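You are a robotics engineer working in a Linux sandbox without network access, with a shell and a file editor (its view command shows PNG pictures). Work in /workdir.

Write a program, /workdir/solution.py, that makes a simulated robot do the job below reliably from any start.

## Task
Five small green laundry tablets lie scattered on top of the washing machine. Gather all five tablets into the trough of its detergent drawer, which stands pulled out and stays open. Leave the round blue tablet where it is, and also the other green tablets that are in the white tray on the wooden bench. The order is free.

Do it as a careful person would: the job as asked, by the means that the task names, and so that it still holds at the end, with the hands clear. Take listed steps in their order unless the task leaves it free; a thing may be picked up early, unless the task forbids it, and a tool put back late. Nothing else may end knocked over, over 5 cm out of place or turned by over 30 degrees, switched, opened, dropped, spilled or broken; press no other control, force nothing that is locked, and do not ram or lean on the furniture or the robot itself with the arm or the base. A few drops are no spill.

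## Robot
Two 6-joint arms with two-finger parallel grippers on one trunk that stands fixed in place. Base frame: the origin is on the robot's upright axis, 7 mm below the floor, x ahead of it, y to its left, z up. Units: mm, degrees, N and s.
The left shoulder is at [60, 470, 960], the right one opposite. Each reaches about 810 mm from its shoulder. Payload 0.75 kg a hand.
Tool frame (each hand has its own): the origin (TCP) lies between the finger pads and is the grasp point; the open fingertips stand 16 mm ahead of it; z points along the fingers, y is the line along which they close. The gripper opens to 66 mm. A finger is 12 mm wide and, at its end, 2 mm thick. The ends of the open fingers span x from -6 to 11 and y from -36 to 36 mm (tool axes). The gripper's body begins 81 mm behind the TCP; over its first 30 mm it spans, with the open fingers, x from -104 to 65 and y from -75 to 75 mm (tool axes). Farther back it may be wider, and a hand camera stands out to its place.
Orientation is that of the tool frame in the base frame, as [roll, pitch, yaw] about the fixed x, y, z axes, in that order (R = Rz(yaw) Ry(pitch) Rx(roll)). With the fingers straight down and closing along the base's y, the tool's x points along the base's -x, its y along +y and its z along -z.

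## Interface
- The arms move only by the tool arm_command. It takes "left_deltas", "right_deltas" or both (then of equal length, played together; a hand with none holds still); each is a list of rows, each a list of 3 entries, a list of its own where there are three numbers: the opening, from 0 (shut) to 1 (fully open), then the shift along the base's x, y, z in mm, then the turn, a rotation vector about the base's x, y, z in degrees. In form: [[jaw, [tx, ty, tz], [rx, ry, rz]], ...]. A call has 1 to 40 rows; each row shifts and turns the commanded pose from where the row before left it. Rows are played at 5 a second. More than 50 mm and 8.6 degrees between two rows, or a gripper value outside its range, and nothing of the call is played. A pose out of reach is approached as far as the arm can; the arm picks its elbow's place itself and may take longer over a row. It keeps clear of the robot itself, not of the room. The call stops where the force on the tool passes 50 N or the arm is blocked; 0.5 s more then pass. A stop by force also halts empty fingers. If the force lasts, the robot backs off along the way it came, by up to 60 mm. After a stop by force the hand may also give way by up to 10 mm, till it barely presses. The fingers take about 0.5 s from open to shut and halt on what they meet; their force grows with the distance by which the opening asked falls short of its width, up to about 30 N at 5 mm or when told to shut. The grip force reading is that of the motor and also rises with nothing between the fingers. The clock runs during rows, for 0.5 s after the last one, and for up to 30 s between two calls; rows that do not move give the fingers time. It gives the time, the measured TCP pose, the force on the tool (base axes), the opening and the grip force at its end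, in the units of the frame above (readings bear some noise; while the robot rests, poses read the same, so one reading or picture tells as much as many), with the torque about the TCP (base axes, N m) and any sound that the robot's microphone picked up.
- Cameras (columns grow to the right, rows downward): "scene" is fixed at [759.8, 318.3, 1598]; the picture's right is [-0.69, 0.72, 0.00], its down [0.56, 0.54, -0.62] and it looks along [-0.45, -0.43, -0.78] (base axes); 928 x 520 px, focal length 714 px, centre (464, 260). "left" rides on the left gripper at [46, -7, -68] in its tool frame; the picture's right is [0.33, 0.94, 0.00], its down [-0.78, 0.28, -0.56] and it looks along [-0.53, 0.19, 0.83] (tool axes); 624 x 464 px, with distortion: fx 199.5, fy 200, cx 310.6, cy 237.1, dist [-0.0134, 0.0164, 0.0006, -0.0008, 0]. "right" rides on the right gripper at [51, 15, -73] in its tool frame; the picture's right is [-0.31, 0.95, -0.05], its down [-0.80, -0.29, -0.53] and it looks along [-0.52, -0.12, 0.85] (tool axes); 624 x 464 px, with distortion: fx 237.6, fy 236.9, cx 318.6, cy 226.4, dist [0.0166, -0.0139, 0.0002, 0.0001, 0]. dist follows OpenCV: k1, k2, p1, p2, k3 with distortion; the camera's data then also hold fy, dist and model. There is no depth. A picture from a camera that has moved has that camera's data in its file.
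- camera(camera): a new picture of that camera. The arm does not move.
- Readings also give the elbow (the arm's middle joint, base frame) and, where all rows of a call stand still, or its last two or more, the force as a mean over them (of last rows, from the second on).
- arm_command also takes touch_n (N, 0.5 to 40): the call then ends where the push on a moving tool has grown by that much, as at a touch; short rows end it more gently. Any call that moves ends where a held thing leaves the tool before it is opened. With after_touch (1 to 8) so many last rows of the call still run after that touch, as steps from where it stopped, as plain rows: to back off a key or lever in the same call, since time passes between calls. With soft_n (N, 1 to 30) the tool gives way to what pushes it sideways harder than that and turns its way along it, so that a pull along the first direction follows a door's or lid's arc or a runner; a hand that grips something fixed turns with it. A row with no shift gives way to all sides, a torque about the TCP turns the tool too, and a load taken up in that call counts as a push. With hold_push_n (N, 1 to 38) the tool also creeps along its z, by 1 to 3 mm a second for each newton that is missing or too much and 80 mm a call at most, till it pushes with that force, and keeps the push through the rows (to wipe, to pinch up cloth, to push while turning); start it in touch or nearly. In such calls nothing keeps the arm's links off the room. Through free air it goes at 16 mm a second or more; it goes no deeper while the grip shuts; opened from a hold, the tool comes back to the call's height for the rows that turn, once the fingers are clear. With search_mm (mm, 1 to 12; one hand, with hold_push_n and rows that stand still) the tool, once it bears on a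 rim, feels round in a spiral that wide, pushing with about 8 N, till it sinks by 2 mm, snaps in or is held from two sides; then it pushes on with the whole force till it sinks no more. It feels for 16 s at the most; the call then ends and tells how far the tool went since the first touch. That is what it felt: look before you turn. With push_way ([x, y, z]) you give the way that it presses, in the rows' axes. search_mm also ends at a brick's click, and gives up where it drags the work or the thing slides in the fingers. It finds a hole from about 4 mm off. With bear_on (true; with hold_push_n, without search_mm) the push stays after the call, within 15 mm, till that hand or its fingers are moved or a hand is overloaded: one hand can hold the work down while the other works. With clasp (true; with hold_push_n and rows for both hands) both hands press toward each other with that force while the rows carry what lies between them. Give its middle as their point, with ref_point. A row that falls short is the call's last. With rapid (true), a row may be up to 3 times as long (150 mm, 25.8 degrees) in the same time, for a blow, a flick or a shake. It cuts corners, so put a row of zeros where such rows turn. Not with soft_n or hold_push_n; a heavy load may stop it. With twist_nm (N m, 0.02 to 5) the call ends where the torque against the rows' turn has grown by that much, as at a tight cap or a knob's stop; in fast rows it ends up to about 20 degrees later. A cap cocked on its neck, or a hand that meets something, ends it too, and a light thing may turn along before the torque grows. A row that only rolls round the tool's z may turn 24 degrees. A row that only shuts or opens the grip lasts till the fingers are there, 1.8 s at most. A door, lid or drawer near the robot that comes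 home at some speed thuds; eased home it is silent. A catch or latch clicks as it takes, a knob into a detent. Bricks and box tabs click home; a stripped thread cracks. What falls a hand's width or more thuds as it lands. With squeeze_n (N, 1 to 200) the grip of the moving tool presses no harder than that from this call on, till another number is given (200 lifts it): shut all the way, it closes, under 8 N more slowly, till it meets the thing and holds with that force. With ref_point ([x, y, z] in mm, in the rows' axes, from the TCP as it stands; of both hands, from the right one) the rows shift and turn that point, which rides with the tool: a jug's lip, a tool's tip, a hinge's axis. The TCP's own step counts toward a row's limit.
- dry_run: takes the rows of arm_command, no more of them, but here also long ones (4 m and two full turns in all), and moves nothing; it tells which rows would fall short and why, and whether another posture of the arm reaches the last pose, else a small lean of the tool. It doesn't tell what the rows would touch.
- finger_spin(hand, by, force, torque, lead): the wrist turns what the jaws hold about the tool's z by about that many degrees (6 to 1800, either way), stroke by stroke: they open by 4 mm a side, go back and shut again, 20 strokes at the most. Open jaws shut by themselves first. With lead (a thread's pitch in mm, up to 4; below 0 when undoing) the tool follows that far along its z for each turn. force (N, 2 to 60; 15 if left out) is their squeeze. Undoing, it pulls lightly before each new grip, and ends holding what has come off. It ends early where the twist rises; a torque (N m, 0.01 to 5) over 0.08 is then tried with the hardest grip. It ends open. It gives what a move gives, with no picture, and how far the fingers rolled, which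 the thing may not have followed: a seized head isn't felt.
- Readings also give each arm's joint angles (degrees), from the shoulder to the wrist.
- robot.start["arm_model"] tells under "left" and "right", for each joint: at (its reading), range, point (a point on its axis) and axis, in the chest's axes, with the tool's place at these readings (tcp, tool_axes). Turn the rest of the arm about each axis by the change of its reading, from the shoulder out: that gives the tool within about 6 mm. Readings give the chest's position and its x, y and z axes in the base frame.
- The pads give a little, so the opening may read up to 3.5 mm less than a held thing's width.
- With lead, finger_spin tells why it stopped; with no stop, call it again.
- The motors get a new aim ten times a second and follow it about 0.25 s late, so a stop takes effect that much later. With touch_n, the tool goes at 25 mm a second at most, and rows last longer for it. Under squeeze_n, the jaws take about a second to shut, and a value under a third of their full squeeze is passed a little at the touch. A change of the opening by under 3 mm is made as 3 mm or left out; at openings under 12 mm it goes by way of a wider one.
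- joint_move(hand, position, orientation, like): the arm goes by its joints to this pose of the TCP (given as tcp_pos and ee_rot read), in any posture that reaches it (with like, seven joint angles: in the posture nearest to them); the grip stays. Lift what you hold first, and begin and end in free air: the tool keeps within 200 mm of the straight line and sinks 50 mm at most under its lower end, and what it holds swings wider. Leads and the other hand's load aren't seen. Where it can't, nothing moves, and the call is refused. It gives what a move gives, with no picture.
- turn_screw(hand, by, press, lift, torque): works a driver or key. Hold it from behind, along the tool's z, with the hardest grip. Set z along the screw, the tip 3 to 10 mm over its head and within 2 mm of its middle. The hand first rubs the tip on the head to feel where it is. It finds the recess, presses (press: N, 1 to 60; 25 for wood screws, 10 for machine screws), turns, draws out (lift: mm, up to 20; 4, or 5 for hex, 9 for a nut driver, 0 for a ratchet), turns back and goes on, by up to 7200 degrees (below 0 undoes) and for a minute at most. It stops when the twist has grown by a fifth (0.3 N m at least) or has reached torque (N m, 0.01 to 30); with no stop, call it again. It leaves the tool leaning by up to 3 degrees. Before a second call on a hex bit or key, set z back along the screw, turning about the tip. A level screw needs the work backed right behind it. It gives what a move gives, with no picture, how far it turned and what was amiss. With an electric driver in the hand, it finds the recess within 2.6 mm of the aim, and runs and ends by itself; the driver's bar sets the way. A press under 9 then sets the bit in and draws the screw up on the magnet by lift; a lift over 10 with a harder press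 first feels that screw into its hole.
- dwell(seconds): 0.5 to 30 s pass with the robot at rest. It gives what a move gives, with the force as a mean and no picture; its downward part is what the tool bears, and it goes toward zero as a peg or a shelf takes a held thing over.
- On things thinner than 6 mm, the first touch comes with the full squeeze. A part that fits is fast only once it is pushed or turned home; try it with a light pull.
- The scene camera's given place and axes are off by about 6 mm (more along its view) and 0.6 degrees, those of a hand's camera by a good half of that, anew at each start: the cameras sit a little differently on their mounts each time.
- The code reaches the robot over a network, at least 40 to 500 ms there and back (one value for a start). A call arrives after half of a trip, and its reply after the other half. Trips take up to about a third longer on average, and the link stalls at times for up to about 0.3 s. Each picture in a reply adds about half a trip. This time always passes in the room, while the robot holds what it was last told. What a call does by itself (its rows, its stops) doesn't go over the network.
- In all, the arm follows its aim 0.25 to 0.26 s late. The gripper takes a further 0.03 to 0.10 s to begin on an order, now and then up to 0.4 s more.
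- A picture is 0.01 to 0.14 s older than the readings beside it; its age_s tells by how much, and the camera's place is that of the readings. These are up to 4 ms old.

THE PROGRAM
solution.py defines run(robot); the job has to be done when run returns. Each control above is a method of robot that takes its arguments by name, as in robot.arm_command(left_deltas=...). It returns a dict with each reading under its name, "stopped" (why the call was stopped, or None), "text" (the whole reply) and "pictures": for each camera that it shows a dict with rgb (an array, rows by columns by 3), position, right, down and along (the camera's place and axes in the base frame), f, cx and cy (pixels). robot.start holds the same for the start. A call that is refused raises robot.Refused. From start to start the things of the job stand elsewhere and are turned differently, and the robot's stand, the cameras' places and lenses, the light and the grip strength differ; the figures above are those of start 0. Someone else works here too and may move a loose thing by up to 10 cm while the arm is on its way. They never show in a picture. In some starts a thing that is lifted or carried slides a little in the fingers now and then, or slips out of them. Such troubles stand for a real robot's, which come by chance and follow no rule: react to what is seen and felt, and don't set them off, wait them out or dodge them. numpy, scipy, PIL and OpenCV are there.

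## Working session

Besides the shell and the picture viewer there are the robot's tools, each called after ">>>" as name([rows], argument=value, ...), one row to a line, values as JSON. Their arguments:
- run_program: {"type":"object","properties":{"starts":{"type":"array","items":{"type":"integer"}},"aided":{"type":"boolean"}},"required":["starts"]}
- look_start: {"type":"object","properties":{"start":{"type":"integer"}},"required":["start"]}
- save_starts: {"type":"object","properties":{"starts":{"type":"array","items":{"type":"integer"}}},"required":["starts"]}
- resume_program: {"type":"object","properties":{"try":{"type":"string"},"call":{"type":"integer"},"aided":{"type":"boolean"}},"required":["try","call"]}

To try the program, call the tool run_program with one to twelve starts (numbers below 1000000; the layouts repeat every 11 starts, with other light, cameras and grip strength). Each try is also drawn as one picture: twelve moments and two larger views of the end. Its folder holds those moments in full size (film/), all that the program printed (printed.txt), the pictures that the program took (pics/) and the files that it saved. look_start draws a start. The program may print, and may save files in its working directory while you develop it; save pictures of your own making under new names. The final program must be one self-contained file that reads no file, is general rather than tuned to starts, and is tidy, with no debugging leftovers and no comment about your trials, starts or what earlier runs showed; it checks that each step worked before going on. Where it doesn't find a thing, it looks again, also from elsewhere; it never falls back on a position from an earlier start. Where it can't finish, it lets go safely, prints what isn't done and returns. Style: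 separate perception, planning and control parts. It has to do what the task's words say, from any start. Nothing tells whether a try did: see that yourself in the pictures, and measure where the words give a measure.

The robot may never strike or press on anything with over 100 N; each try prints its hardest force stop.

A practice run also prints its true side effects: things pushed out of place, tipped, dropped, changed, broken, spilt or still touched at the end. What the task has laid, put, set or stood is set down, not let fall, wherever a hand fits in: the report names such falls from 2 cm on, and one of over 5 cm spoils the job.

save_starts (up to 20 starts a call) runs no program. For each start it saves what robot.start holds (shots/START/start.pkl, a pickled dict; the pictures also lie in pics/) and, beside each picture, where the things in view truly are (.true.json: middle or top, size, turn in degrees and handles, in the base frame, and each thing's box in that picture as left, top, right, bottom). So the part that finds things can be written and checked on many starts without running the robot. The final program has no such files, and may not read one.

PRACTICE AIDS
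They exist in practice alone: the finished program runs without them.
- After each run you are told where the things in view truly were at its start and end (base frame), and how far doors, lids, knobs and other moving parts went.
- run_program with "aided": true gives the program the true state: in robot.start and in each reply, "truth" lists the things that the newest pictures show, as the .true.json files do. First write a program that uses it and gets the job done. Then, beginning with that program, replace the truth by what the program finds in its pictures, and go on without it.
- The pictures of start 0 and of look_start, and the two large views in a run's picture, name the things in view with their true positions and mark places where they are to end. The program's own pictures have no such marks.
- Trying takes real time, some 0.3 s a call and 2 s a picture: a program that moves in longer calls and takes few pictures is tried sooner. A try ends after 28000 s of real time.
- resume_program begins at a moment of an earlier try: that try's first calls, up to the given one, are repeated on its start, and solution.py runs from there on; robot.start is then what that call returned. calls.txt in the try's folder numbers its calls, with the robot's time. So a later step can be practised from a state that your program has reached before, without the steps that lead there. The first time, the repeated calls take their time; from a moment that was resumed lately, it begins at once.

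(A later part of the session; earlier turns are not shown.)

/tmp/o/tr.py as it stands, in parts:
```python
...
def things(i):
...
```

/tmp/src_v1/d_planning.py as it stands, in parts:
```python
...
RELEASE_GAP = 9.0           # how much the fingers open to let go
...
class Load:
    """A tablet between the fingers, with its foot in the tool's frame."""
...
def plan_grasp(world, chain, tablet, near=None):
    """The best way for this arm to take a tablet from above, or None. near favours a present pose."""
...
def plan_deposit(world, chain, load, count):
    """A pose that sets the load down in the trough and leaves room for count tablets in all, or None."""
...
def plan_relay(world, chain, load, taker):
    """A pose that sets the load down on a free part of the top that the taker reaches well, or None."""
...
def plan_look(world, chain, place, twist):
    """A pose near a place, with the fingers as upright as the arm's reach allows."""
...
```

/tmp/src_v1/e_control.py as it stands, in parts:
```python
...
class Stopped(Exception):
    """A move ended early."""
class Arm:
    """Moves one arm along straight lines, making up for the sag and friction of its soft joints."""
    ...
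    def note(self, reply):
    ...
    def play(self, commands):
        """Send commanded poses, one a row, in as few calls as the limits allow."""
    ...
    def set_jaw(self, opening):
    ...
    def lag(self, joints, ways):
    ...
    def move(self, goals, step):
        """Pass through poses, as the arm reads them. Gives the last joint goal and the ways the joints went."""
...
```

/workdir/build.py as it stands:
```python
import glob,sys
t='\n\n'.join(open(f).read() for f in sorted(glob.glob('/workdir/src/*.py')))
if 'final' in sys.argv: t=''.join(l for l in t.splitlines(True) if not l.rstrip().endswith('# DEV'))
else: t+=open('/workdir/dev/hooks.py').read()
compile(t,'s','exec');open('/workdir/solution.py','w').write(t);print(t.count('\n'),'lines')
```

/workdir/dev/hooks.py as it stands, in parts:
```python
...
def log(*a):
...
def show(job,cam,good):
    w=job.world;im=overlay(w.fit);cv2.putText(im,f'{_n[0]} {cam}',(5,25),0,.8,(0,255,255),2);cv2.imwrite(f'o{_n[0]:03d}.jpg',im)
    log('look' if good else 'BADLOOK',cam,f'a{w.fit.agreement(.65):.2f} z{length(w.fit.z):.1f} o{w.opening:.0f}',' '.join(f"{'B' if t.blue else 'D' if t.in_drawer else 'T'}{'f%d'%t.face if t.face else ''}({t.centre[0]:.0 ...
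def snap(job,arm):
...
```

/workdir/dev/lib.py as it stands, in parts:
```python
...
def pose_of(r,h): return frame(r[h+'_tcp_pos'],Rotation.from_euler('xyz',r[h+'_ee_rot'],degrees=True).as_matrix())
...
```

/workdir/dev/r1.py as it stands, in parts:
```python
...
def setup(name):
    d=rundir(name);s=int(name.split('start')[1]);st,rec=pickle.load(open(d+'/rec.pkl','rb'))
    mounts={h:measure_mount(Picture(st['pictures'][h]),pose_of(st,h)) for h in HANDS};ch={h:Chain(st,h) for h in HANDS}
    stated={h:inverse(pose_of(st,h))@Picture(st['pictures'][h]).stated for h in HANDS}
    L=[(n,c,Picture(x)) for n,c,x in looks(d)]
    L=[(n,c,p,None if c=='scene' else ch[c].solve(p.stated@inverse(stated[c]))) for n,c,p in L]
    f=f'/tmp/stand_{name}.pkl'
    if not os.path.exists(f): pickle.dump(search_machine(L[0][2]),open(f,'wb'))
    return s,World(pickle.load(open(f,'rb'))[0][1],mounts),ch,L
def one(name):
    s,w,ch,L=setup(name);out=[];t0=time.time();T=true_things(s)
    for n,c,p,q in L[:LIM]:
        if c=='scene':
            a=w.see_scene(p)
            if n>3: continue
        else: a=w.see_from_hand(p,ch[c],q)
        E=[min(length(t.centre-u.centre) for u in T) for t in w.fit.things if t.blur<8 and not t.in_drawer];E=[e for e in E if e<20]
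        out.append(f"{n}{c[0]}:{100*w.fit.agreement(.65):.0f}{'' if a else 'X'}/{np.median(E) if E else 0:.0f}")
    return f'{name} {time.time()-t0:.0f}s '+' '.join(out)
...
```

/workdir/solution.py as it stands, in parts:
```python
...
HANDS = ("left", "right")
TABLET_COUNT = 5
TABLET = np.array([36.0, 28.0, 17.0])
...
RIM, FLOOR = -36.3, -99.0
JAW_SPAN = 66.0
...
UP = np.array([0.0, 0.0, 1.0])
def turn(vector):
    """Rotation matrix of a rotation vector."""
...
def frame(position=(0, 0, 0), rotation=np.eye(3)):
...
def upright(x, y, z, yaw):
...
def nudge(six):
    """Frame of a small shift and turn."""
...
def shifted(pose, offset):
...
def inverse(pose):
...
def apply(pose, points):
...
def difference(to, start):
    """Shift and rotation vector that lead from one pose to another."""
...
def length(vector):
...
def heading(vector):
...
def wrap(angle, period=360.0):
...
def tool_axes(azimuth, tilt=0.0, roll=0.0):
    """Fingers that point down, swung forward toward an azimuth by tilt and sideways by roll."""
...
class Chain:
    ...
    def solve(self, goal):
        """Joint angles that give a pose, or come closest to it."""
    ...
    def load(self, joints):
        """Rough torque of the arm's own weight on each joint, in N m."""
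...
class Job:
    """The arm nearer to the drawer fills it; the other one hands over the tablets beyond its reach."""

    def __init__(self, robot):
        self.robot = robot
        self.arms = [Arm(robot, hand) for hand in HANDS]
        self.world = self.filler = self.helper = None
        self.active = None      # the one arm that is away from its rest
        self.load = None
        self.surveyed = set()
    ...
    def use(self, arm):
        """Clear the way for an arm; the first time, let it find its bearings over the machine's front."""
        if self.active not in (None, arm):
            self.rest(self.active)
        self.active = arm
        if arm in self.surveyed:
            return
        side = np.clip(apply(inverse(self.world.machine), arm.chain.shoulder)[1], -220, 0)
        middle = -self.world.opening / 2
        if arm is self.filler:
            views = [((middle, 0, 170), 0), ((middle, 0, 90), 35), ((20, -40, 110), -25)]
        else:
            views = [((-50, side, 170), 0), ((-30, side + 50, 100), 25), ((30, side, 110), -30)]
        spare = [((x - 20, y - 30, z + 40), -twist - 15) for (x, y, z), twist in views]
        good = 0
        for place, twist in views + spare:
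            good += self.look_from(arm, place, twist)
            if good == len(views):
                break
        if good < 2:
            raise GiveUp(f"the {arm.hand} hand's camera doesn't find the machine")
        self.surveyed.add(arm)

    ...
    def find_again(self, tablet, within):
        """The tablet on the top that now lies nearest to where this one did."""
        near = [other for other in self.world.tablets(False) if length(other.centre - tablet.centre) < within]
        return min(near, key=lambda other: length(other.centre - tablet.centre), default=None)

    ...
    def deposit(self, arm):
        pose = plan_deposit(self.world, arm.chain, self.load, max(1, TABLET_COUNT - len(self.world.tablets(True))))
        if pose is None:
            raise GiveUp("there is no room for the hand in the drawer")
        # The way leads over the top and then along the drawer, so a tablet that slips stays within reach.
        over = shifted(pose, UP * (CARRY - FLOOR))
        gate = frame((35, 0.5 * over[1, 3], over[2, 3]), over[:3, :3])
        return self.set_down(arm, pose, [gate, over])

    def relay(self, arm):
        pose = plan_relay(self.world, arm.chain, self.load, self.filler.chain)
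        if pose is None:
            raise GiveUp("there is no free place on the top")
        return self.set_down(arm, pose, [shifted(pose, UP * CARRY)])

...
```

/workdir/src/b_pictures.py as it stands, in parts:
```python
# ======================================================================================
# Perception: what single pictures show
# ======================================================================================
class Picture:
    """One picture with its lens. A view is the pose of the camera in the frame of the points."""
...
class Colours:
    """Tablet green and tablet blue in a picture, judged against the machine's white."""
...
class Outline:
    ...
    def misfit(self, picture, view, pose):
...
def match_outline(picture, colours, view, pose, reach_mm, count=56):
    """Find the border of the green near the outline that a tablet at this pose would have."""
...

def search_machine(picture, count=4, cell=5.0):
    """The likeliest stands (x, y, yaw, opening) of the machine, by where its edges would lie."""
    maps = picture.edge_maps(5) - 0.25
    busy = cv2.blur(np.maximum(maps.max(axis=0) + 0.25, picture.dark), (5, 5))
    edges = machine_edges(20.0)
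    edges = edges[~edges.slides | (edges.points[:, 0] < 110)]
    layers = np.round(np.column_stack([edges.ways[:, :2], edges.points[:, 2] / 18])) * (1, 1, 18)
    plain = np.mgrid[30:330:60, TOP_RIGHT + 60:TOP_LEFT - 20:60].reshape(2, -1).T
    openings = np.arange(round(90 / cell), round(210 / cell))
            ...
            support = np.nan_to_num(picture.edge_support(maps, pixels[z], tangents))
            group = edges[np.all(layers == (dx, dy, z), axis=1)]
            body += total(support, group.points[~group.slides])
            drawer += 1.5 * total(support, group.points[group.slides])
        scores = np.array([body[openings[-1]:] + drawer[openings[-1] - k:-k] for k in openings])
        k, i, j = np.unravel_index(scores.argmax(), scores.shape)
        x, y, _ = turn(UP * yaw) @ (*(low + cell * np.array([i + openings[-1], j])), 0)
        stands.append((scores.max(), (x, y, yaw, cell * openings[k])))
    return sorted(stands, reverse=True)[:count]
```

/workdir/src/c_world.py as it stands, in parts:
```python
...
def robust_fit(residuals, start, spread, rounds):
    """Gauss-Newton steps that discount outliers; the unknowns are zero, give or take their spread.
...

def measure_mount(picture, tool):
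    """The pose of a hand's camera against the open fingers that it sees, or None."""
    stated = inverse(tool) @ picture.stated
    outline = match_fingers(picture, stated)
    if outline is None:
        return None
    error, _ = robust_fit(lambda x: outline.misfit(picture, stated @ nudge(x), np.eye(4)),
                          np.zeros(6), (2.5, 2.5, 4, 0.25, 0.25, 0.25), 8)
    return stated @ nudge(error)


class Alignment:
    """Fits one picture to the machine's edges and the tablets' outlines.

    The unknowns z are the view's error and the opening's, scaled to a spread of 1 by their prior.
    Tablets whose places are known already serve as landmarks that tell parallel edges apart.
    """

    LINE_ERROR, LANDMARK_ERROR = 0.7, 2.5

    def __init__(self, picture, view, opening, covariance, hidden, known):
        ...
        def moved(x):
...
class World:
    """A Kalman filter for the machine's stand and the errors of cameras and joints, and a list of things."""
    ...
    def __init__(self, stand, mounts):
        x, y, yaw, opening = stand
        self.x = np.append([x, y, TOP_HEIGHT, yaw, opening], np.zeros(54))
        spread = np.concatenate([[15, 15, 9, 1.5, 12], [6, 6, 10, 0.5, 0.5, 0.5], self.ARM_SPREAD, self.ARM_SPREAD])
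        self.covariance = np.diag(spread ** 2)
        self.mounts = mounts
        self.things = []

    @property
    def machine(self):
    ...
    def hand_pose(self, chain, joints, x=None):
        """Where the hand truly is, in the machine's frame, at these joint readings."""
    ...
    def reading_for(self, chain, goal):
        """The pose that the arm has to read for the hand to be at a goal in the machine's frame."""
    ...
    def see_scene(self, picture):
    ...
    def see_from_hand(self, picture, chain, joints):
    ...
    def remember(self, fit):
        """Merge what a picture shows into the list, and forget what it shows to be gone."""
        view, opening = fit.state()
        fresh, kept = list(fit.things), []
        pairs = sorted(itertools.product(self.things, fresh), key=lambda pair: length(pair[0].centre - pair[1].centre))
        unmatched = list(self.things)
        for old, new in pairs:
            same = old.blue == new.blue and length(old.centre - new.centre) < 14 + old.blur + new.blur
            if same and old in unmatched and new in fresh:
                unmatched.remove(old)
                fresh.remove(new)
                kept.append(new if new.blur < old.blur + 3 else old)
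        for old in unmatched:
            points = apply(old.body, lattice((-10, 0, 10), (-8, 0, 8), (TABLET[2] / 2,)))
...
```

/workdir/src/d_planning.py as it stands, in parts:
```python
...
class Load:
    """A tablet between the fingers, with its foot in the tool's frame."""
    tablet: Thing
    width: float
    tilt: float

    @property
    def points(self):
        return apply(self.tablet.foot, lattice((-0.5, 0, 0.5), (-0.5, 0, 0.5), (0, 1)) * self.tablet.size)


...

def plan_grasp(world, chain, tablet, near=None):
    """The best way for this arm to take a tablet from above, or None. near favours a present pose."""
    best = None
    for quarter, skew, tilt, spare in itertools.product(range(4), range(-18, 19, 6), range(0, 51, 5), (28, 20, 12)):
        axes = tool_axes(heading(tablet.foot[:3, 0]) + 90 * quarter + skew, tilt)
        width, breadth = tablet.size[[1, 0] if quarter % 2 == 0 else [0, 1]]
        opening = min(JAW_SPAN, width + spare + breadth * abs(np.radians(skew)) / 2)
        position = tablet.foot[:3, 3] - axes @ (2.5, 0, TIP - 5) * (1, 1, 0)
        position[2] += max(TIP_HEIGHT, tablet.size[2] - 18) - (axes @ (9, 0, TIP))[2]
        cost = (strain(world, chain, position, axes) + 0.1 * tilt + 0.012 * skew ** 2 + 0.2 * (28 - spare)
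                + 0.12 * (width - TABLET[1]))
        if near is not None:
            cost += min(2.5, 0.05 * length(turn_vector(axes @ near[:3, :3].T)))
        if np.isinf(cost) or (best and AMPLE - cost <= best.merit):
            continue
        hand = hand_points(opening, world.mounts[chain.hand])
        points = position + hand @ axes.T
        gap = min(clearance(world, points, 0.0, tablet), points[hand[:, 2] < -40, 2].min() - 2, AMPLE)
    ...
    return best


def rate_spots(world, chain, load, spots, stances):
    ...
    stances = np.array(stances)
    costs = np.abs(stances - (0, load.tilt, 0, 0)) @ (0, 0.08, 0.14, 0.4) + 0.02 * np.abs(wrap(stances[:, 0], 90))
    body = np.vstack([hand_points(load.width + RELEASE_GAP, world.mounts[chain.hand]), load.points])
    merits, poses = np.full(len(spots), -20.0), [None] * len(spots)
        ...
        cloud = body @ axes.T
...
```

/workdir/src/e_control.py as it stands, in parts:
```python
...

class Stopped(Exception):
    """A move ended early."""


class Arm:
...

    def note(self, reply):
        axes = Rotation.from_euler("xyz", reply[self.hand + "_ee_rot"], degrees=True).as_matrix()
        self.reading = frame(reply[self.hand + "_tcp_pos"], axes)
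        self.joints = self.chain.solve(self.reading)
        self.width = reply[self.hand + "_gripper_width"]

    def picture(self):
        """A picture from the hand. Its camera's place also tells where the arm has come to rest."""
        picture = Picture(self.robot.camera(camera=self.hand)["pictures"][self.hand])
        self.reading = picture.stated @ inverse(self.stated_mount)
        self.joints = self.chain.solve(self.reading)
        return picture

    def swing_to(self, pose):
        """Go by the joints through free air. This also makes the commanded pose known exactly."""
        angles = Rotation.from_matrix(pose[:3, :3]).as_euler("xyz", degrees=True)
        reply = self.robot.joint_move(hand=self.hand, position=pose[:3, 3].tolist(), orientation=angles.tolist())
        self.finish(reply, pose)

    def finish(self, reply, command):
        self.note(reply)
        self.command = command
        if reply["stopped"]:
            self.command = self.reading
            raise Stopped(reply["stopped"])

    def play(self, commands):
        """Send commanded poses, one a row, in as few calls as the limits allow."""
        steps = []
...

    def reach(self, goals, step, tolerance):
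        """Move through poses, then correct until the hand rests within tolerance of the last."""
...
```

View /tmp/p.png

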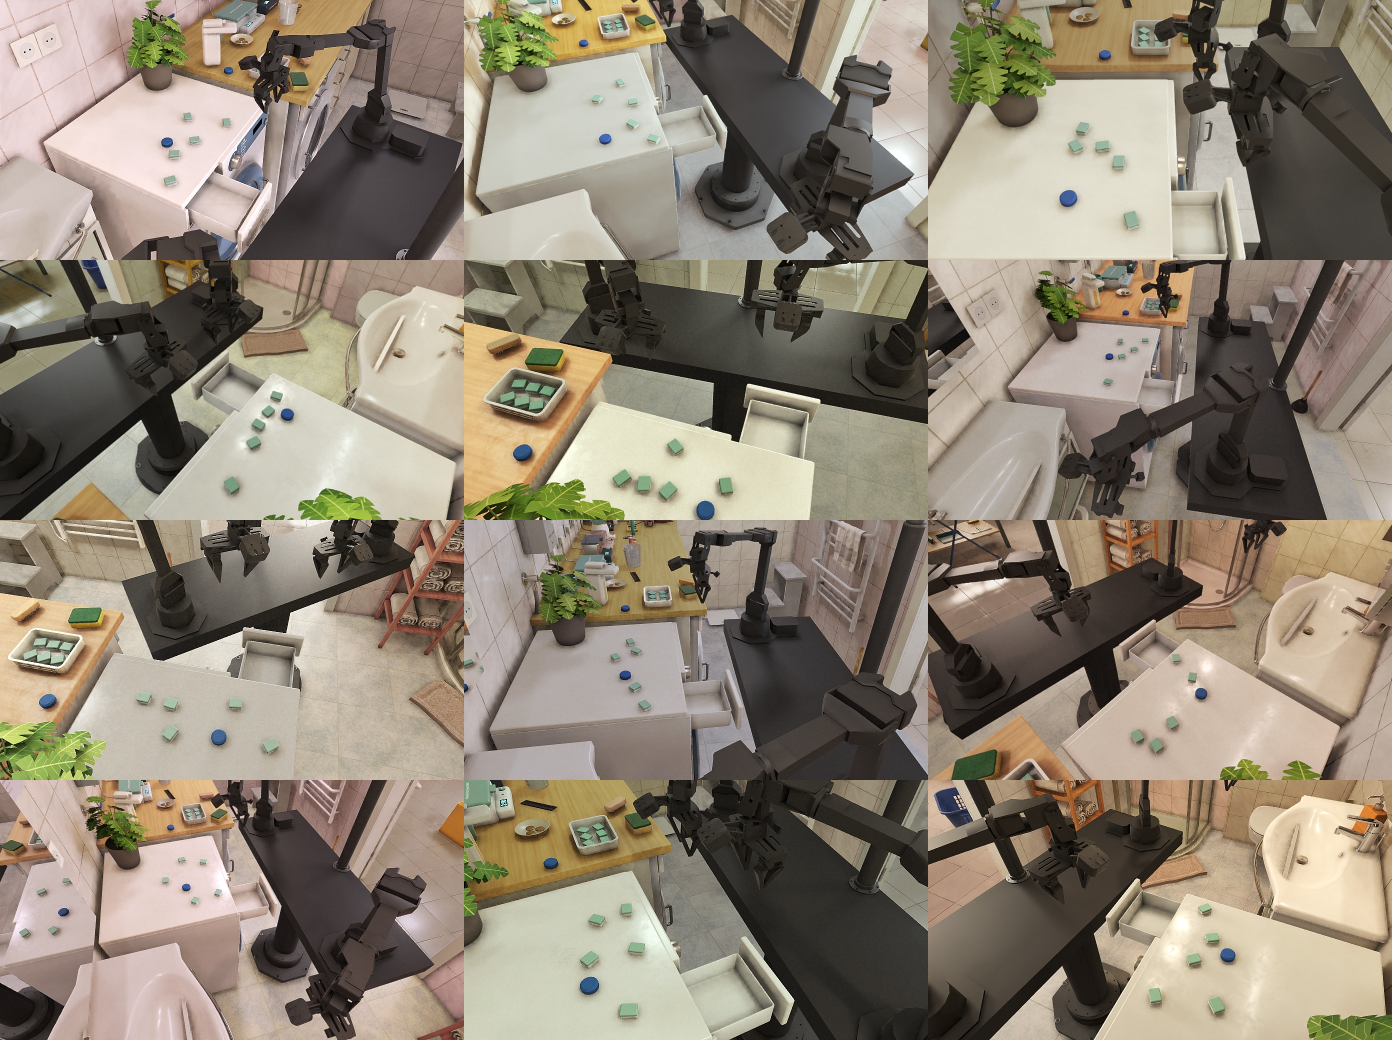

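```bash
cd /workdir && python - <<'E'
def sub(f,a,b):
    t=open(f).read();assert t.count(a)==1,(f,a,t.count(a));open(f,'w').write(t.replace(a,b))
C='src/c_world.py';D='src/d_planning.py';E='src/e_control.py'
sub(C,'''class Alignment:
''','''def locate_held(picture, hand, mount, tablet):
    """A held tablet, given in the tool's frame, after it has slid or tipped between the fingers."""
    colours = Colours(picture, hand @ mount)

    def slid(x):
        return replace(tablet, foot=nudge((x[0], 0, x[1], 0, x[2], 0)) @ tablet.foot)

    slide = np.zeros(3)
    for reach in (10, 6, 3):
        outline = match_outline(picture, colours, mount, slid(slide).body, reach)
        if outline and outline.share > 0.3:
            slide, _ = robust_fit(lambda x: 0.2 * outline.misfit(picture, mount, slid(x).body), slide, (4, 2, 4), 3)
    return slid(slide)


class Alignment:
''')
sub(C,'''        self.mounts = mounts
        self.things = []
''','''        self.mounts = mounts
        self.things = []
        self.counted = 0        # the most tablets that one picture has shown in the drawer
''')
sub(C,'''        fresh, kept = list(fit.things), []
''','''        fresh, kept = list(fit.things), []
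        self.counted = max(self.counted, sum(thing.in_drawer and not thing.blue for thing in fresh))
''')
sub(D,'''    """A tablet between the fingers, with its foot in the tool's frame."""
    tablet: Thing
    width: float
    tilt: float
''','''    """A tablet between the fingers, with its foot in the tool's frame, and how it was taken."""
    tablet: Thing
    grasp: Grasp
''')
t=open(D).read().replace('load.tilt','load.grasp.tilt').replace('load.width','load.grasp.width');open(D,'w').write(t)
sub(D,'''def plan_grasp(world, chain, tablet, near=None):
    """The best way for this arm to take a tablet from above, or None. near favours a present pose."""
''','''def plan_grasp(world, chain, tablet, failures=0, near=None):
    """The best way for this arm to take a tablet from above, or None.

    After failures, its long and its short sides are favoured in turn. near favours a present pose.
    """
''')
sub(D,'''                + 0.12 * (width - TABLET[1]))
''','''                + 0.12 * (width - TABLET[1]) + 4 * (failures > 1 and (quarter + failures) % 2 == 0))
''')
sub(E,'''class Stopped(Exception):
    """A move ended early."""
''','''class Miss(Exception):
    """A step didn't work, but may be tried again."""
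''')
t=open(E).read();i=t.index('    def note(self');j=t.index('    def play(self')
t=t[:i]+'''    def note(self, reply):
        axes = Rotation.from_euler("xyz", reply[self.hand + "_ee_rot"], degrees=True).as_matrix()
        self.reading = frame(reply[self.hand + "_tcp_pos"], axes)
        self.joints = self.chain.solve(self.reading)
        self.posture = [float(angle) for angle in reply[self.hand + "_joint angles"]]
        self.width = reply[self.hand + "_gripper_width"]

    def picture(self):
        """A picture from the hand. Its camera's place also tells where the arm has come to rest."""
        picture = Picture(self.robot.camera(camera=self.hand)["pictures"][self.hand])
        self.reading = picture.stated @ inverse(self.stated_mount)
        self.joints = self.chain.solve(self.reading)
        return picture

    def swing_to(self, pose):
        """Go by the joints through free air. This also makes the commanded pose known exactly."""
        angles = Rotation.from_matrix(pose[:3, :3]).as_euler("xyz", degrees=True)
        self.finish(self.robot.joint_move(hand=self.hand, position=pose[:3, 3].tolist(),
                                          orientation=angles.tolist(), like=self.posture), pose)

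    def finish(self, reply, command):
        self.note(reply)
        self.command = command
        if reply["stopped"]:
            self.command = self.chain.pose(self.joints + self.lag(self.joints, 0))
            raise Miss(reply["stopped"])

'''+t[j:]
i=t.index('    def reach(self')
t=t[:i]+'''    def reach(self, goals, step, tolerance=np.inf, blocked=30.0):
        """Move through poses, then correct until the hand rests within tolerance of the last.

        A hand that ends farther off than blocked has met something, and isn't pressed on.
        """
        self.trim *= 0.5 if length(difference(goals[-1], self.reading)[0]) > 80 else 0.9
        for _ in range(3):
            wanted, ways = self.move(goals, step)
            miss = length(difference(self.chain.pose(wanted), self.reading)[0])
            log("   miss", self.hand, difference(self.reading, self.chain.pose(wanted))[0], np.round(10 * (self.joints - wanted)), ways)  # DEV
            if miss > blocked:
                raise Miss(f"something is in the {self.hand} hand's way")
            if np.isfinite(tolerance):
                sides = np.array([ways < -0.9, ways > 0.9])
                self.trim = np.clip(self.trim + 0.8 * sides * (wanted - self.joints), -1.2, 1.2)
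            if miss < tolerance:
                return
            goals = goals[-1:]
'''
open(E,'w').write(t)
E
cat > src/f_job.py <<'E'
# ======================================================================================
# The job
# ======================================================================================

HOVER = 45.0                # the hand looks at a tablet from this far over its grasp
CARRY = 36.0                # a carried tablet is this far over the top
TRAVEL = 65.0               # an empty hand is at least this far over the top
STEEPEST_FOR_DRAWER = 35    # a tablet taken at more of a slant is first moved nearer
TRIES_PER_PLACE, TRIES_IN_ALL = 4, 30


class Job:
    """The arm nearer to the drawer fills it; the other one hands over the tablets beyond its reach."""

    def __init__(self, robot):
        self.robot = robot
        self.arms = [Arm(robot, hand) for hand in HANDS]
        self.world = self.filler = self.helper = None
        self.active = None      # the one arm that is away from its rest
        self.load = None
        self.surveyed = set()
        self.failures = []      # places where an attempt has failed

    # ---------------------------------------------------------------- moving

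    def pose(self, arm):
        return self.world.hand_pose(arm.chain, arm.joints)

    def go(self, arm, *poses, step=24.0, **limits):
        arm.reach([self.world.reading_for(arm.chain, pose) for pose in poses], step, **limits)

    def rise(self, arm):
        pose = self.pose(arm)
        if pose[2, 3] < TRAVEL - 10:
            self.go(arm, shifted(pose, UP * (TRAVEL - pose[2, 3])), step=12.0)

    def rest(self):
        """Draw the active arm back to its own side, high over the work."""
        if self.active:
            self.rise(self.active)
            self.active.reach([plan_rest(self.active.chain)], step=35.0)
            self.active = None

    def use(self, arm):
        """Clear the way for an arm, and see that it has its bearings."""
        if arm is not self.active:
            self.rest()
            arm.swing_to(plan_rest(arm.chain))
            self.active = arm
        if arm not in self.surveyed:
            self.survey(arm)
            self.surveyed.add(arm)

    # ---------------------------------------------------------------- looking

    def scene_picture(self):
        return Picture(self.robot.camera(camera="scene")["pictures"]["scene"])

    def look(self, arm):
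        """Learn from the hand's camera. Gives how well its picture fits, or 0 if it doesn't."""
        picture = arm.picture()
        agreement = self.world.see_from_hand(picture, arm.chain, arm.joints)
        show(self, arm.hand, agreement)  # DEV
        return agreement

    def look_from(self, arm, place, twist):
        arm.jaw = JAW_SPAN
        self.go(arm, plan_look(self.world, arm.chain, place, twist))
        return self.look(arm)

    def find_mount(self, arm):
        """Measure how the camera sits on a hand; its dark fingers have to show against something light."""
        picture = arm.picture()
        mount = measure_mount(picture, arm.reading)
        for inward in (50, 250, -150):
            if mount is None:
                arm.swing_to(plan_rest(arm.chain, inward))
                picture = arm.picture()
                mount = measure_mount(picture, arm.reading)
        arm.swing_to(plan_rest(arm.chain))
        return arm.stated_mount if mount is None else mount

    def outlooks(self):
        """Pictures that may show the machine, each with the arm that took it, if any."""
        yield self.scene_picture(), None
        for inward, arm in itertools.product((350, 200, 480), self.arms):
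            arm.swing_to(plan_rest(arm.chain, inward))
            yield self.scene_picture(), None
            yield arm.picture(), arm
            arm.swing_to(plan_rest(arm.chain))

    def find_machine(self):
        mounts = {arm.hand: self.find_mount(arm) for arm in self.arms}
        for picture, arm in self.outlooks():
            for stand in search_machine(picture):
                world = World(stand, mounts)
                if (world.see_from_hand(picture, arm.chain, arm.joints) if arm else world.see_scene(picture)) > 0.56:
                    trough = apply(world.machine, (-world.opening / 2, 0, FLOOR))
                    self.filler, self.helper = sorted(self.arms, key=lambda a: length(a.chain.shoulder - trough))
                    self.active = next((a for a in self.arms if not np.allclose(a.command, plan_rest(a.chain))), None)
                    self.world = world
                    show(self, "scene", 1)  # DEV
                    return True
        return False

    def survey(self, arm):
        """Look at the machine's front from several poses, to learn the errors of an arm's readings."""
        good = 0
        for place, twist in plan_survey(self.world, arm.chain, over_drawer=arm is self.filler):
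            good += self.look_from(arm, place, twist) > 0.48
            if good == 3:
                return
        if not good:
            raise Miss(f"the {arm.hand} hand's camera doesn't find the machine")

    def failures_at(self, tablet):
        return sum(length(tablet.centre - place) < 20 for place in self.failures)

    def next_tablet(self):
        tablets = [tablet for tablet in self.world.tablets(False) if self.failures_at(tablet) < TRIES_PER_PLACE]
        return min(tablets, key=lambda tablet: length(tablet.centre) + 150 * self.failures_at(tablet), default=None)

    def find_again(self, tablet, within):
        """The tablet on the top that now lies nearest to where this one did."""
        near = [other for other in self.world.tablets(False) if length(other.centre - tablet.centre) < within]
        if not near:
            raise Miss("the tablet is no longer where it was")
        return min(near, key=lambda other: length(other.centre - tablet.centre))

    def search(self):
        """Look into the drawer and over the top, till a tablet turns up on it or all show in the drawer."""
        for place, twist in plan_search(self.world):
            if self.next_tablet() or self.world.counted >= TABLET_COUNT:
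                return
            position = apply(self.world.machine, place)
            arm = self.filler if place[0] < 0 else min(self.arms, key=lambda a: length(a.chain.shoulder - position))
            self.use(arm)
            self.look_from(arm, place, twist)

    # ---------------------------------------------------------------- handling

    def holds(self, arm):
        return self.load is not None and abs(arm.width + 1 - self.load.grasp.width) < 5

    def check_grip(self, arm):
        if not self.holds(arm):
            raise Miss("there is no tablet between the fingers")

    def approach(self, arm, tablet):
        """Hover over a tablet, following it if it has been moved. Gives it as last seen, and its grasp."""
        arm.jaw, near = JAW_SPAN, None
        for _ in range(6):
            tablet = self.find_again(tablet, 120)
            grasp = plan_grasp(self.world, arm.chain, tablet, self.failures_at(tablet), near)
            if grasp is None:
                raise Miss(f"the {arm.hand} hand can't get at the tablet")
            hover = shifted(grasp.pose, UP * HOVER)
            if near is not None and np.all(length(np.array(difference(hover, near))) < (20, 15)):
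                return tablet, grasp
            self.go(arm, hover)
            if not self.look(arm):
                self.surveyed.discard(arm)
                raise Miss(f"the {arm.hand} hand has lost its bearings")
            near = self.pose(arm)
        raise Miss("the tablet's place stays uncertain")

    def pick(self, arm, tablet):
        tablet, grasp = self.approach(arm, tablet)
        log("grasp", arm.hand, grasp.pose, "m", grasp.merit, "w", grasp.width)  # DEV
        arm.jaw = grasp.opening
        self.go(arm, shifted(grasp.pose, UP * 22), step=8.0, tolerance=3.0)
        self.go(arm, grasp.pose, step=6.0, tolerance=2.0, blocked=9.0)
        self.look(arm)
        hand, tablet = self.pose(arm), self.find_again(tablet, 7)
        # The closing fingers centre the tablet and turn it square.
        yaw = heading(tablet.foot[:3, 0])
        foot = inverse(hand) @ upright(*tablet.foot[:3, 3], yaw - wrap(yaw - heading(hand[:3, 1]), 90))
        log("  at", hand, "foot", foot[:3, 3])  # DEV
        foot[1, 3] = 0
        self.load = Load(replace(tablet, foot=foot), grasp)
        arm.set_jaw(0)
        log("  width", arm.width)  # DEV
        if not self.holds(arm):
            self.load = None
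            arm.set_jaw(grasp.opening)
            raise Miss("the fingers didn't close on the tablet")
        self.world.things.remove(tablet)
        self.go(arm, shifted(hand, UP * CARRY), step=10.0)
        self.check_grip(arm)
        self.load.tablet = locate_held(arm.picture(), self.pose(arm), self.world.mounts[arm.hand], self.load.tablet)
        log("  slid", *difference(self.load.tablet.foot, foot))  # DEV

    def set_down(self, arm, way, pose, blocked):
        """Carry the load along a way, lower it to a pose and let go."""
        log("down", arm.hand, pose)  # DEV
        self.go(arm, *way, shifted(pose, UP * 30), step=16.0, tolerance=2.5, blocked=max(blocked, 15.0))
        self.check_grip(arm)
        self.go(arm, pose, step=6.0, blocked=blocked)
        self.check_grip(arm)
        log("  at", self.pose(arm))  # DEV
        foot = self.pose(arm) @ self.load.tablet.foot
        foot = upright(*foot[:2, 3], FLOOR if foot[2, 3] < RIM else 0.0, heading(foot[:3, 0]))
        self.world.things.append(replace(self.load.tablet, foot=foot, blur=8))
        opening, self.load = arm.width + RELEASE_GAP, None
        arm.set_jaw(opening)
        self.rise(arm)

    def deposit(self, arm):
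        pose = plan_deposit(self.world, arm.chain, self.load, max(1, TABLET_COUNT - len(self.world.tablets(True))))
        if pose is None:
            raise Miss("there is no room for the hand in the drawer")
        # The way leads over the top and then along the drawer, never over the floor.
        over = shifted(pose, UP * (CARRY - FLOOR))
        gate = frame((35, 0.5 * over[1, 3], over[2, 3]), over[:3, :3])
        self.set_down(arm, [gate, over], pose, blocked=18.0)

    def relay(self, arm):
        pose = plan_relay(self.world, arm.chain, self.load, self.filler.chain)
        if pose is None:
            raise Miss("there is no free place on the top")
        self.set_down(arm, [shifted(pose, UP * CARRY)], pose, blocked=10.0)

    def advance(self, tablet):
        """Bring a tablet into the drawer or nearer to it, and look at the result."""
        grasps = {arm: plan_grasp(self.world, arm.chain, tablet) for arm in (self.filler, self.helper)}
        direct = grasps[self.filler]
        if direct and direct.tilt <= STEEPEST_FOR_DRAWER and direct.merit > 0:
            arm = self.filler
        else:
            arm = max(grasps, key=lambda a: grasps[a].merit if grasps[a] else -np.inf)
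        self.use(arm)
        self.pick(arm, tablet)
        if arm is self.filler and self.load.grasp.tilt <= STEEPEST_FOR_DRAWER + 5:
            self.deposit(arm)
        else:
            self.relay(arm)
        arm.set_jaw(JAW_SPAN)
        self.look(arm)

    def let_go(self, arm):
        """Lift the hand clear; a tablet that it still holds is put back where it was taken."""
        self.rise(arm)
        arm.swing_to(arm.command)
        if self.holds(arm):
            origin = self.load.grasp.pose
            self.set_down(arm, [shifted(origin, UP * CARRY)], origin, blocked=np.inf)
            self.surveyed.discard(arm)
        self.load = None
        arm.set_jaw(JAW_SPAN)

    # ---------------------------------------------------------------- the whole

    def work(self):
        """Move tablets till none is left that could be moved. After a miss, look how things lie and go on."""
        missed = False
        for _ in range(TRIES_IN_ALL):
            tablet = None
            try:
                if not (self.world or self.find_machine()):
                    return
                if missed and self.active:
                    self.let_go(self.active)
                    self.look(self.active)
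                missed = False
                if not self.surveyed:
                    self.use(self.filler)
                self.world.see_scene(self.scene_picture())
                show(self, "scene", 1)  # DEV
                self.search()
                tablet = self.next_tablet()
                if tablet is None:
                    return
                self.advance(tablet)
            except (Miss, self.robot.Refused) as miss:
                print("A step didn't work:", miss)
                log("Miss", str(miss))  # DEV
                missed = True
                if tablet:
                    self.failures.append(tablet.centre)

    def withdraw(self):
        """End with empty hands, away from the work."""
        for _ in range(3):
            try:
                if self.load:
                    self.let_go(self.active)
                self.rest()
                return
            except (Miss, self.robot.Refused) as miss:
                print("The hand didn't get clear:", miss)

    def report(self):
        if self.world is None:
            return "Not done: the washing machine's open drawer wasn't found, so no tablet was moved."
        inside, left = max(self.world.counted, len(self.world.tablets(True))), len(self.world.tablets(False))
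        if inside >= TABLET_COUNT and not left:
            return "Done: all five tablets lie in the detergent drawer."
        return (f"Not done: {inside} tablets were seen in the drawer, {left} couldn't be taken from the top "
                f"and {max(0, TABLET_COUNT - inside - left)} weren't found.")


def run(robot):
    job = Job(robot)
    try:
        job.work()
    finally:
        job.withdraw()
    print(job.report())
E
cat >> src/d_planning.py <<'E'


def plan_survey(world, chain, over_drawer):
    """Places and twists from which a hand's camera sees many of the machine's edges."""
    if over_drawer:
        middle = -world.opening / 2
        views = [((middle, 0, 170), 0), ((middle, 0, 90), 35), ((20, -40, 110), -25)]
    else:
        side = np.clip(apply(inverse(world.machine), chain.shoulder)[1], -220, 0)
        views = [((-50, side, 170), 0), ((-30, side + 50, 100), 25), ((30, side, 110), -30)]
    return views + [((x - 20, y - 30, z + 40), -twist - 15) for (x, y, z), twist in views]


def plan_search(world):
    """Places and twists from which a hand's camera sees all of the trough, and then all of the top."""
    return ([((-world.opening / 2, 0, 80), twist) for twist in (0, 60, -60)]
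            + [((x, y, 140), twist) for y in (0, -170, -340) for x, twist in ((30, 25), (150, -25))])


def plan_rest(chain, inward=50.0):
    """A pose high in front of an arm's shoulder; this one is in the base frame."""
    return frame(chain.shoulder + (240, -np.sign(chain.shoulder[1]) * inward, 160), tool_axes(0))
E
python - <<'E'
def sub(f,a,b):
    t=open(f).read();assert t.count(a)==1,(f,a,t.count(a));open(f,'w').write(t.replace(a,b))
B='/workdir/src/b_pictures.py'
sub(B,"    return sorted(stands, reverse=True)[:count]","    return [stand for score, stand in sorted(stands, reverse=True)[:count] if score > 33]")
sub(B,"def search_machine(picture, count=4,","def search_machine(picture, count=3,")
sub('/workdir/dev/r1.py',"pickle.dump(search_machine(L[0][2]),open(f,'wb'))","pickle.dump([(0,search_machine(L[0][2])[0])],open(f,'wb'))")
sub('/workdir/dev/r1.py',"if n>3: continue","if out: continue")
sub('/workdir/dev/hooks.py',"o{w.opening:.0f}'","o{w.opening:.0f} n{w.counted}'")
E
python build.py; python -m pyflakes solution.py 2>&1 | head; awk 'length>120 && !/# DEV/' src/*.py
```

```text
1623 lines
python3.13: No module named pyflakes
```

```bash
cd /workdir && python - <<'E'
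def sub(f,a,b):
    t=open(f).read();assert t.count(a)==1,(f,a,t.count(a));open(f,'w').write(t.replace(a,b))
F='src/f_job.py';C='src/c_world.py'
sub(C,'''def measure_mount(picture, tool):
    """The pose of a hand's camera against the open fingers that it sees, or None."""
    stated = inverse(tool) @ picture.stated
''','''def measure_mount(picture, stated):
    """Correct the stated pose of a camera on its hand by the open fingers that it sees; None if it doesn't."""
''')
t=open(F).read();i=t.index('    def find_mount(self');j=t.index('    def survey(self')
t=t[:i]+'''    def find_mount(self, arm):
        """Measure how the camera sits on a hand; its dark fingers have to show against something light."""
        mount = measure_mount(Picture(self.robot.start["pictures"][arm.hand]), arm.stated_mount)
        for inward in (350, 200, 50):
            if mount is None:
                arm.swing_to(plan_rest(arm.chain, inward))
                mount = measure_mount(arm.picture(), arm.stated_mount)
        arm.swing_to(plan_rest(arm.chain))
        return arm.stated_mount if mount is None else mount

    def outlooks(self):
        """Pictures that may show the machine; those from a hand come with the arm's chain and joints."""
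        yield self.scene_picture(), None
        for inward, arm in itertools.product((350, 200, 480), self.arms):
            arm.swing_to(plan_rest(arm.chain, inward))
            taken = [(self.scene_picture(), None), (arm.picture(), (arm.chain, arm.joints))]
            arm.swing_to(plan_rest(arm.chain))
            yield from taken

    def find_machine(self):
        mounts = {arm.hand: self.find_mount(arm) for arm in self.arms}
        for picture, hand in self.outlooks():
            for stand in search_machine(picture):
                world = World(stand, mounts)
                if (world.see_from_hand(picture, *hand) if hand else world.see_scene(picture)) > 0.56:
                    trough = apply(world.machine, (-world.opening / 2, 0, FLOOR))
                    self.filler, self.helper = sorted(self.arms, key=lambda arm: length(arm.chain.shoulder - trough))
                    self.world = world
                    show(self, "scene", 1)  # DEV
                    return True
        return False

'''+t[j:]
open(F,'w').write(t)
import glob,re
for f in ('dev/r1.py','dev/h3.py','dev/p1.py'):
    t=open(f).read().replace("measure_mount(Picture(st['pictures'][h]),pose_of(st,h))","measure_mount(Picture(st['pictures'][h]),inverse(pose_of(st,h))@Picture(st['pictures'][h]).stated)");open(f,'w').write(t)
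E
python build.py
```

```text
1619 lines
```

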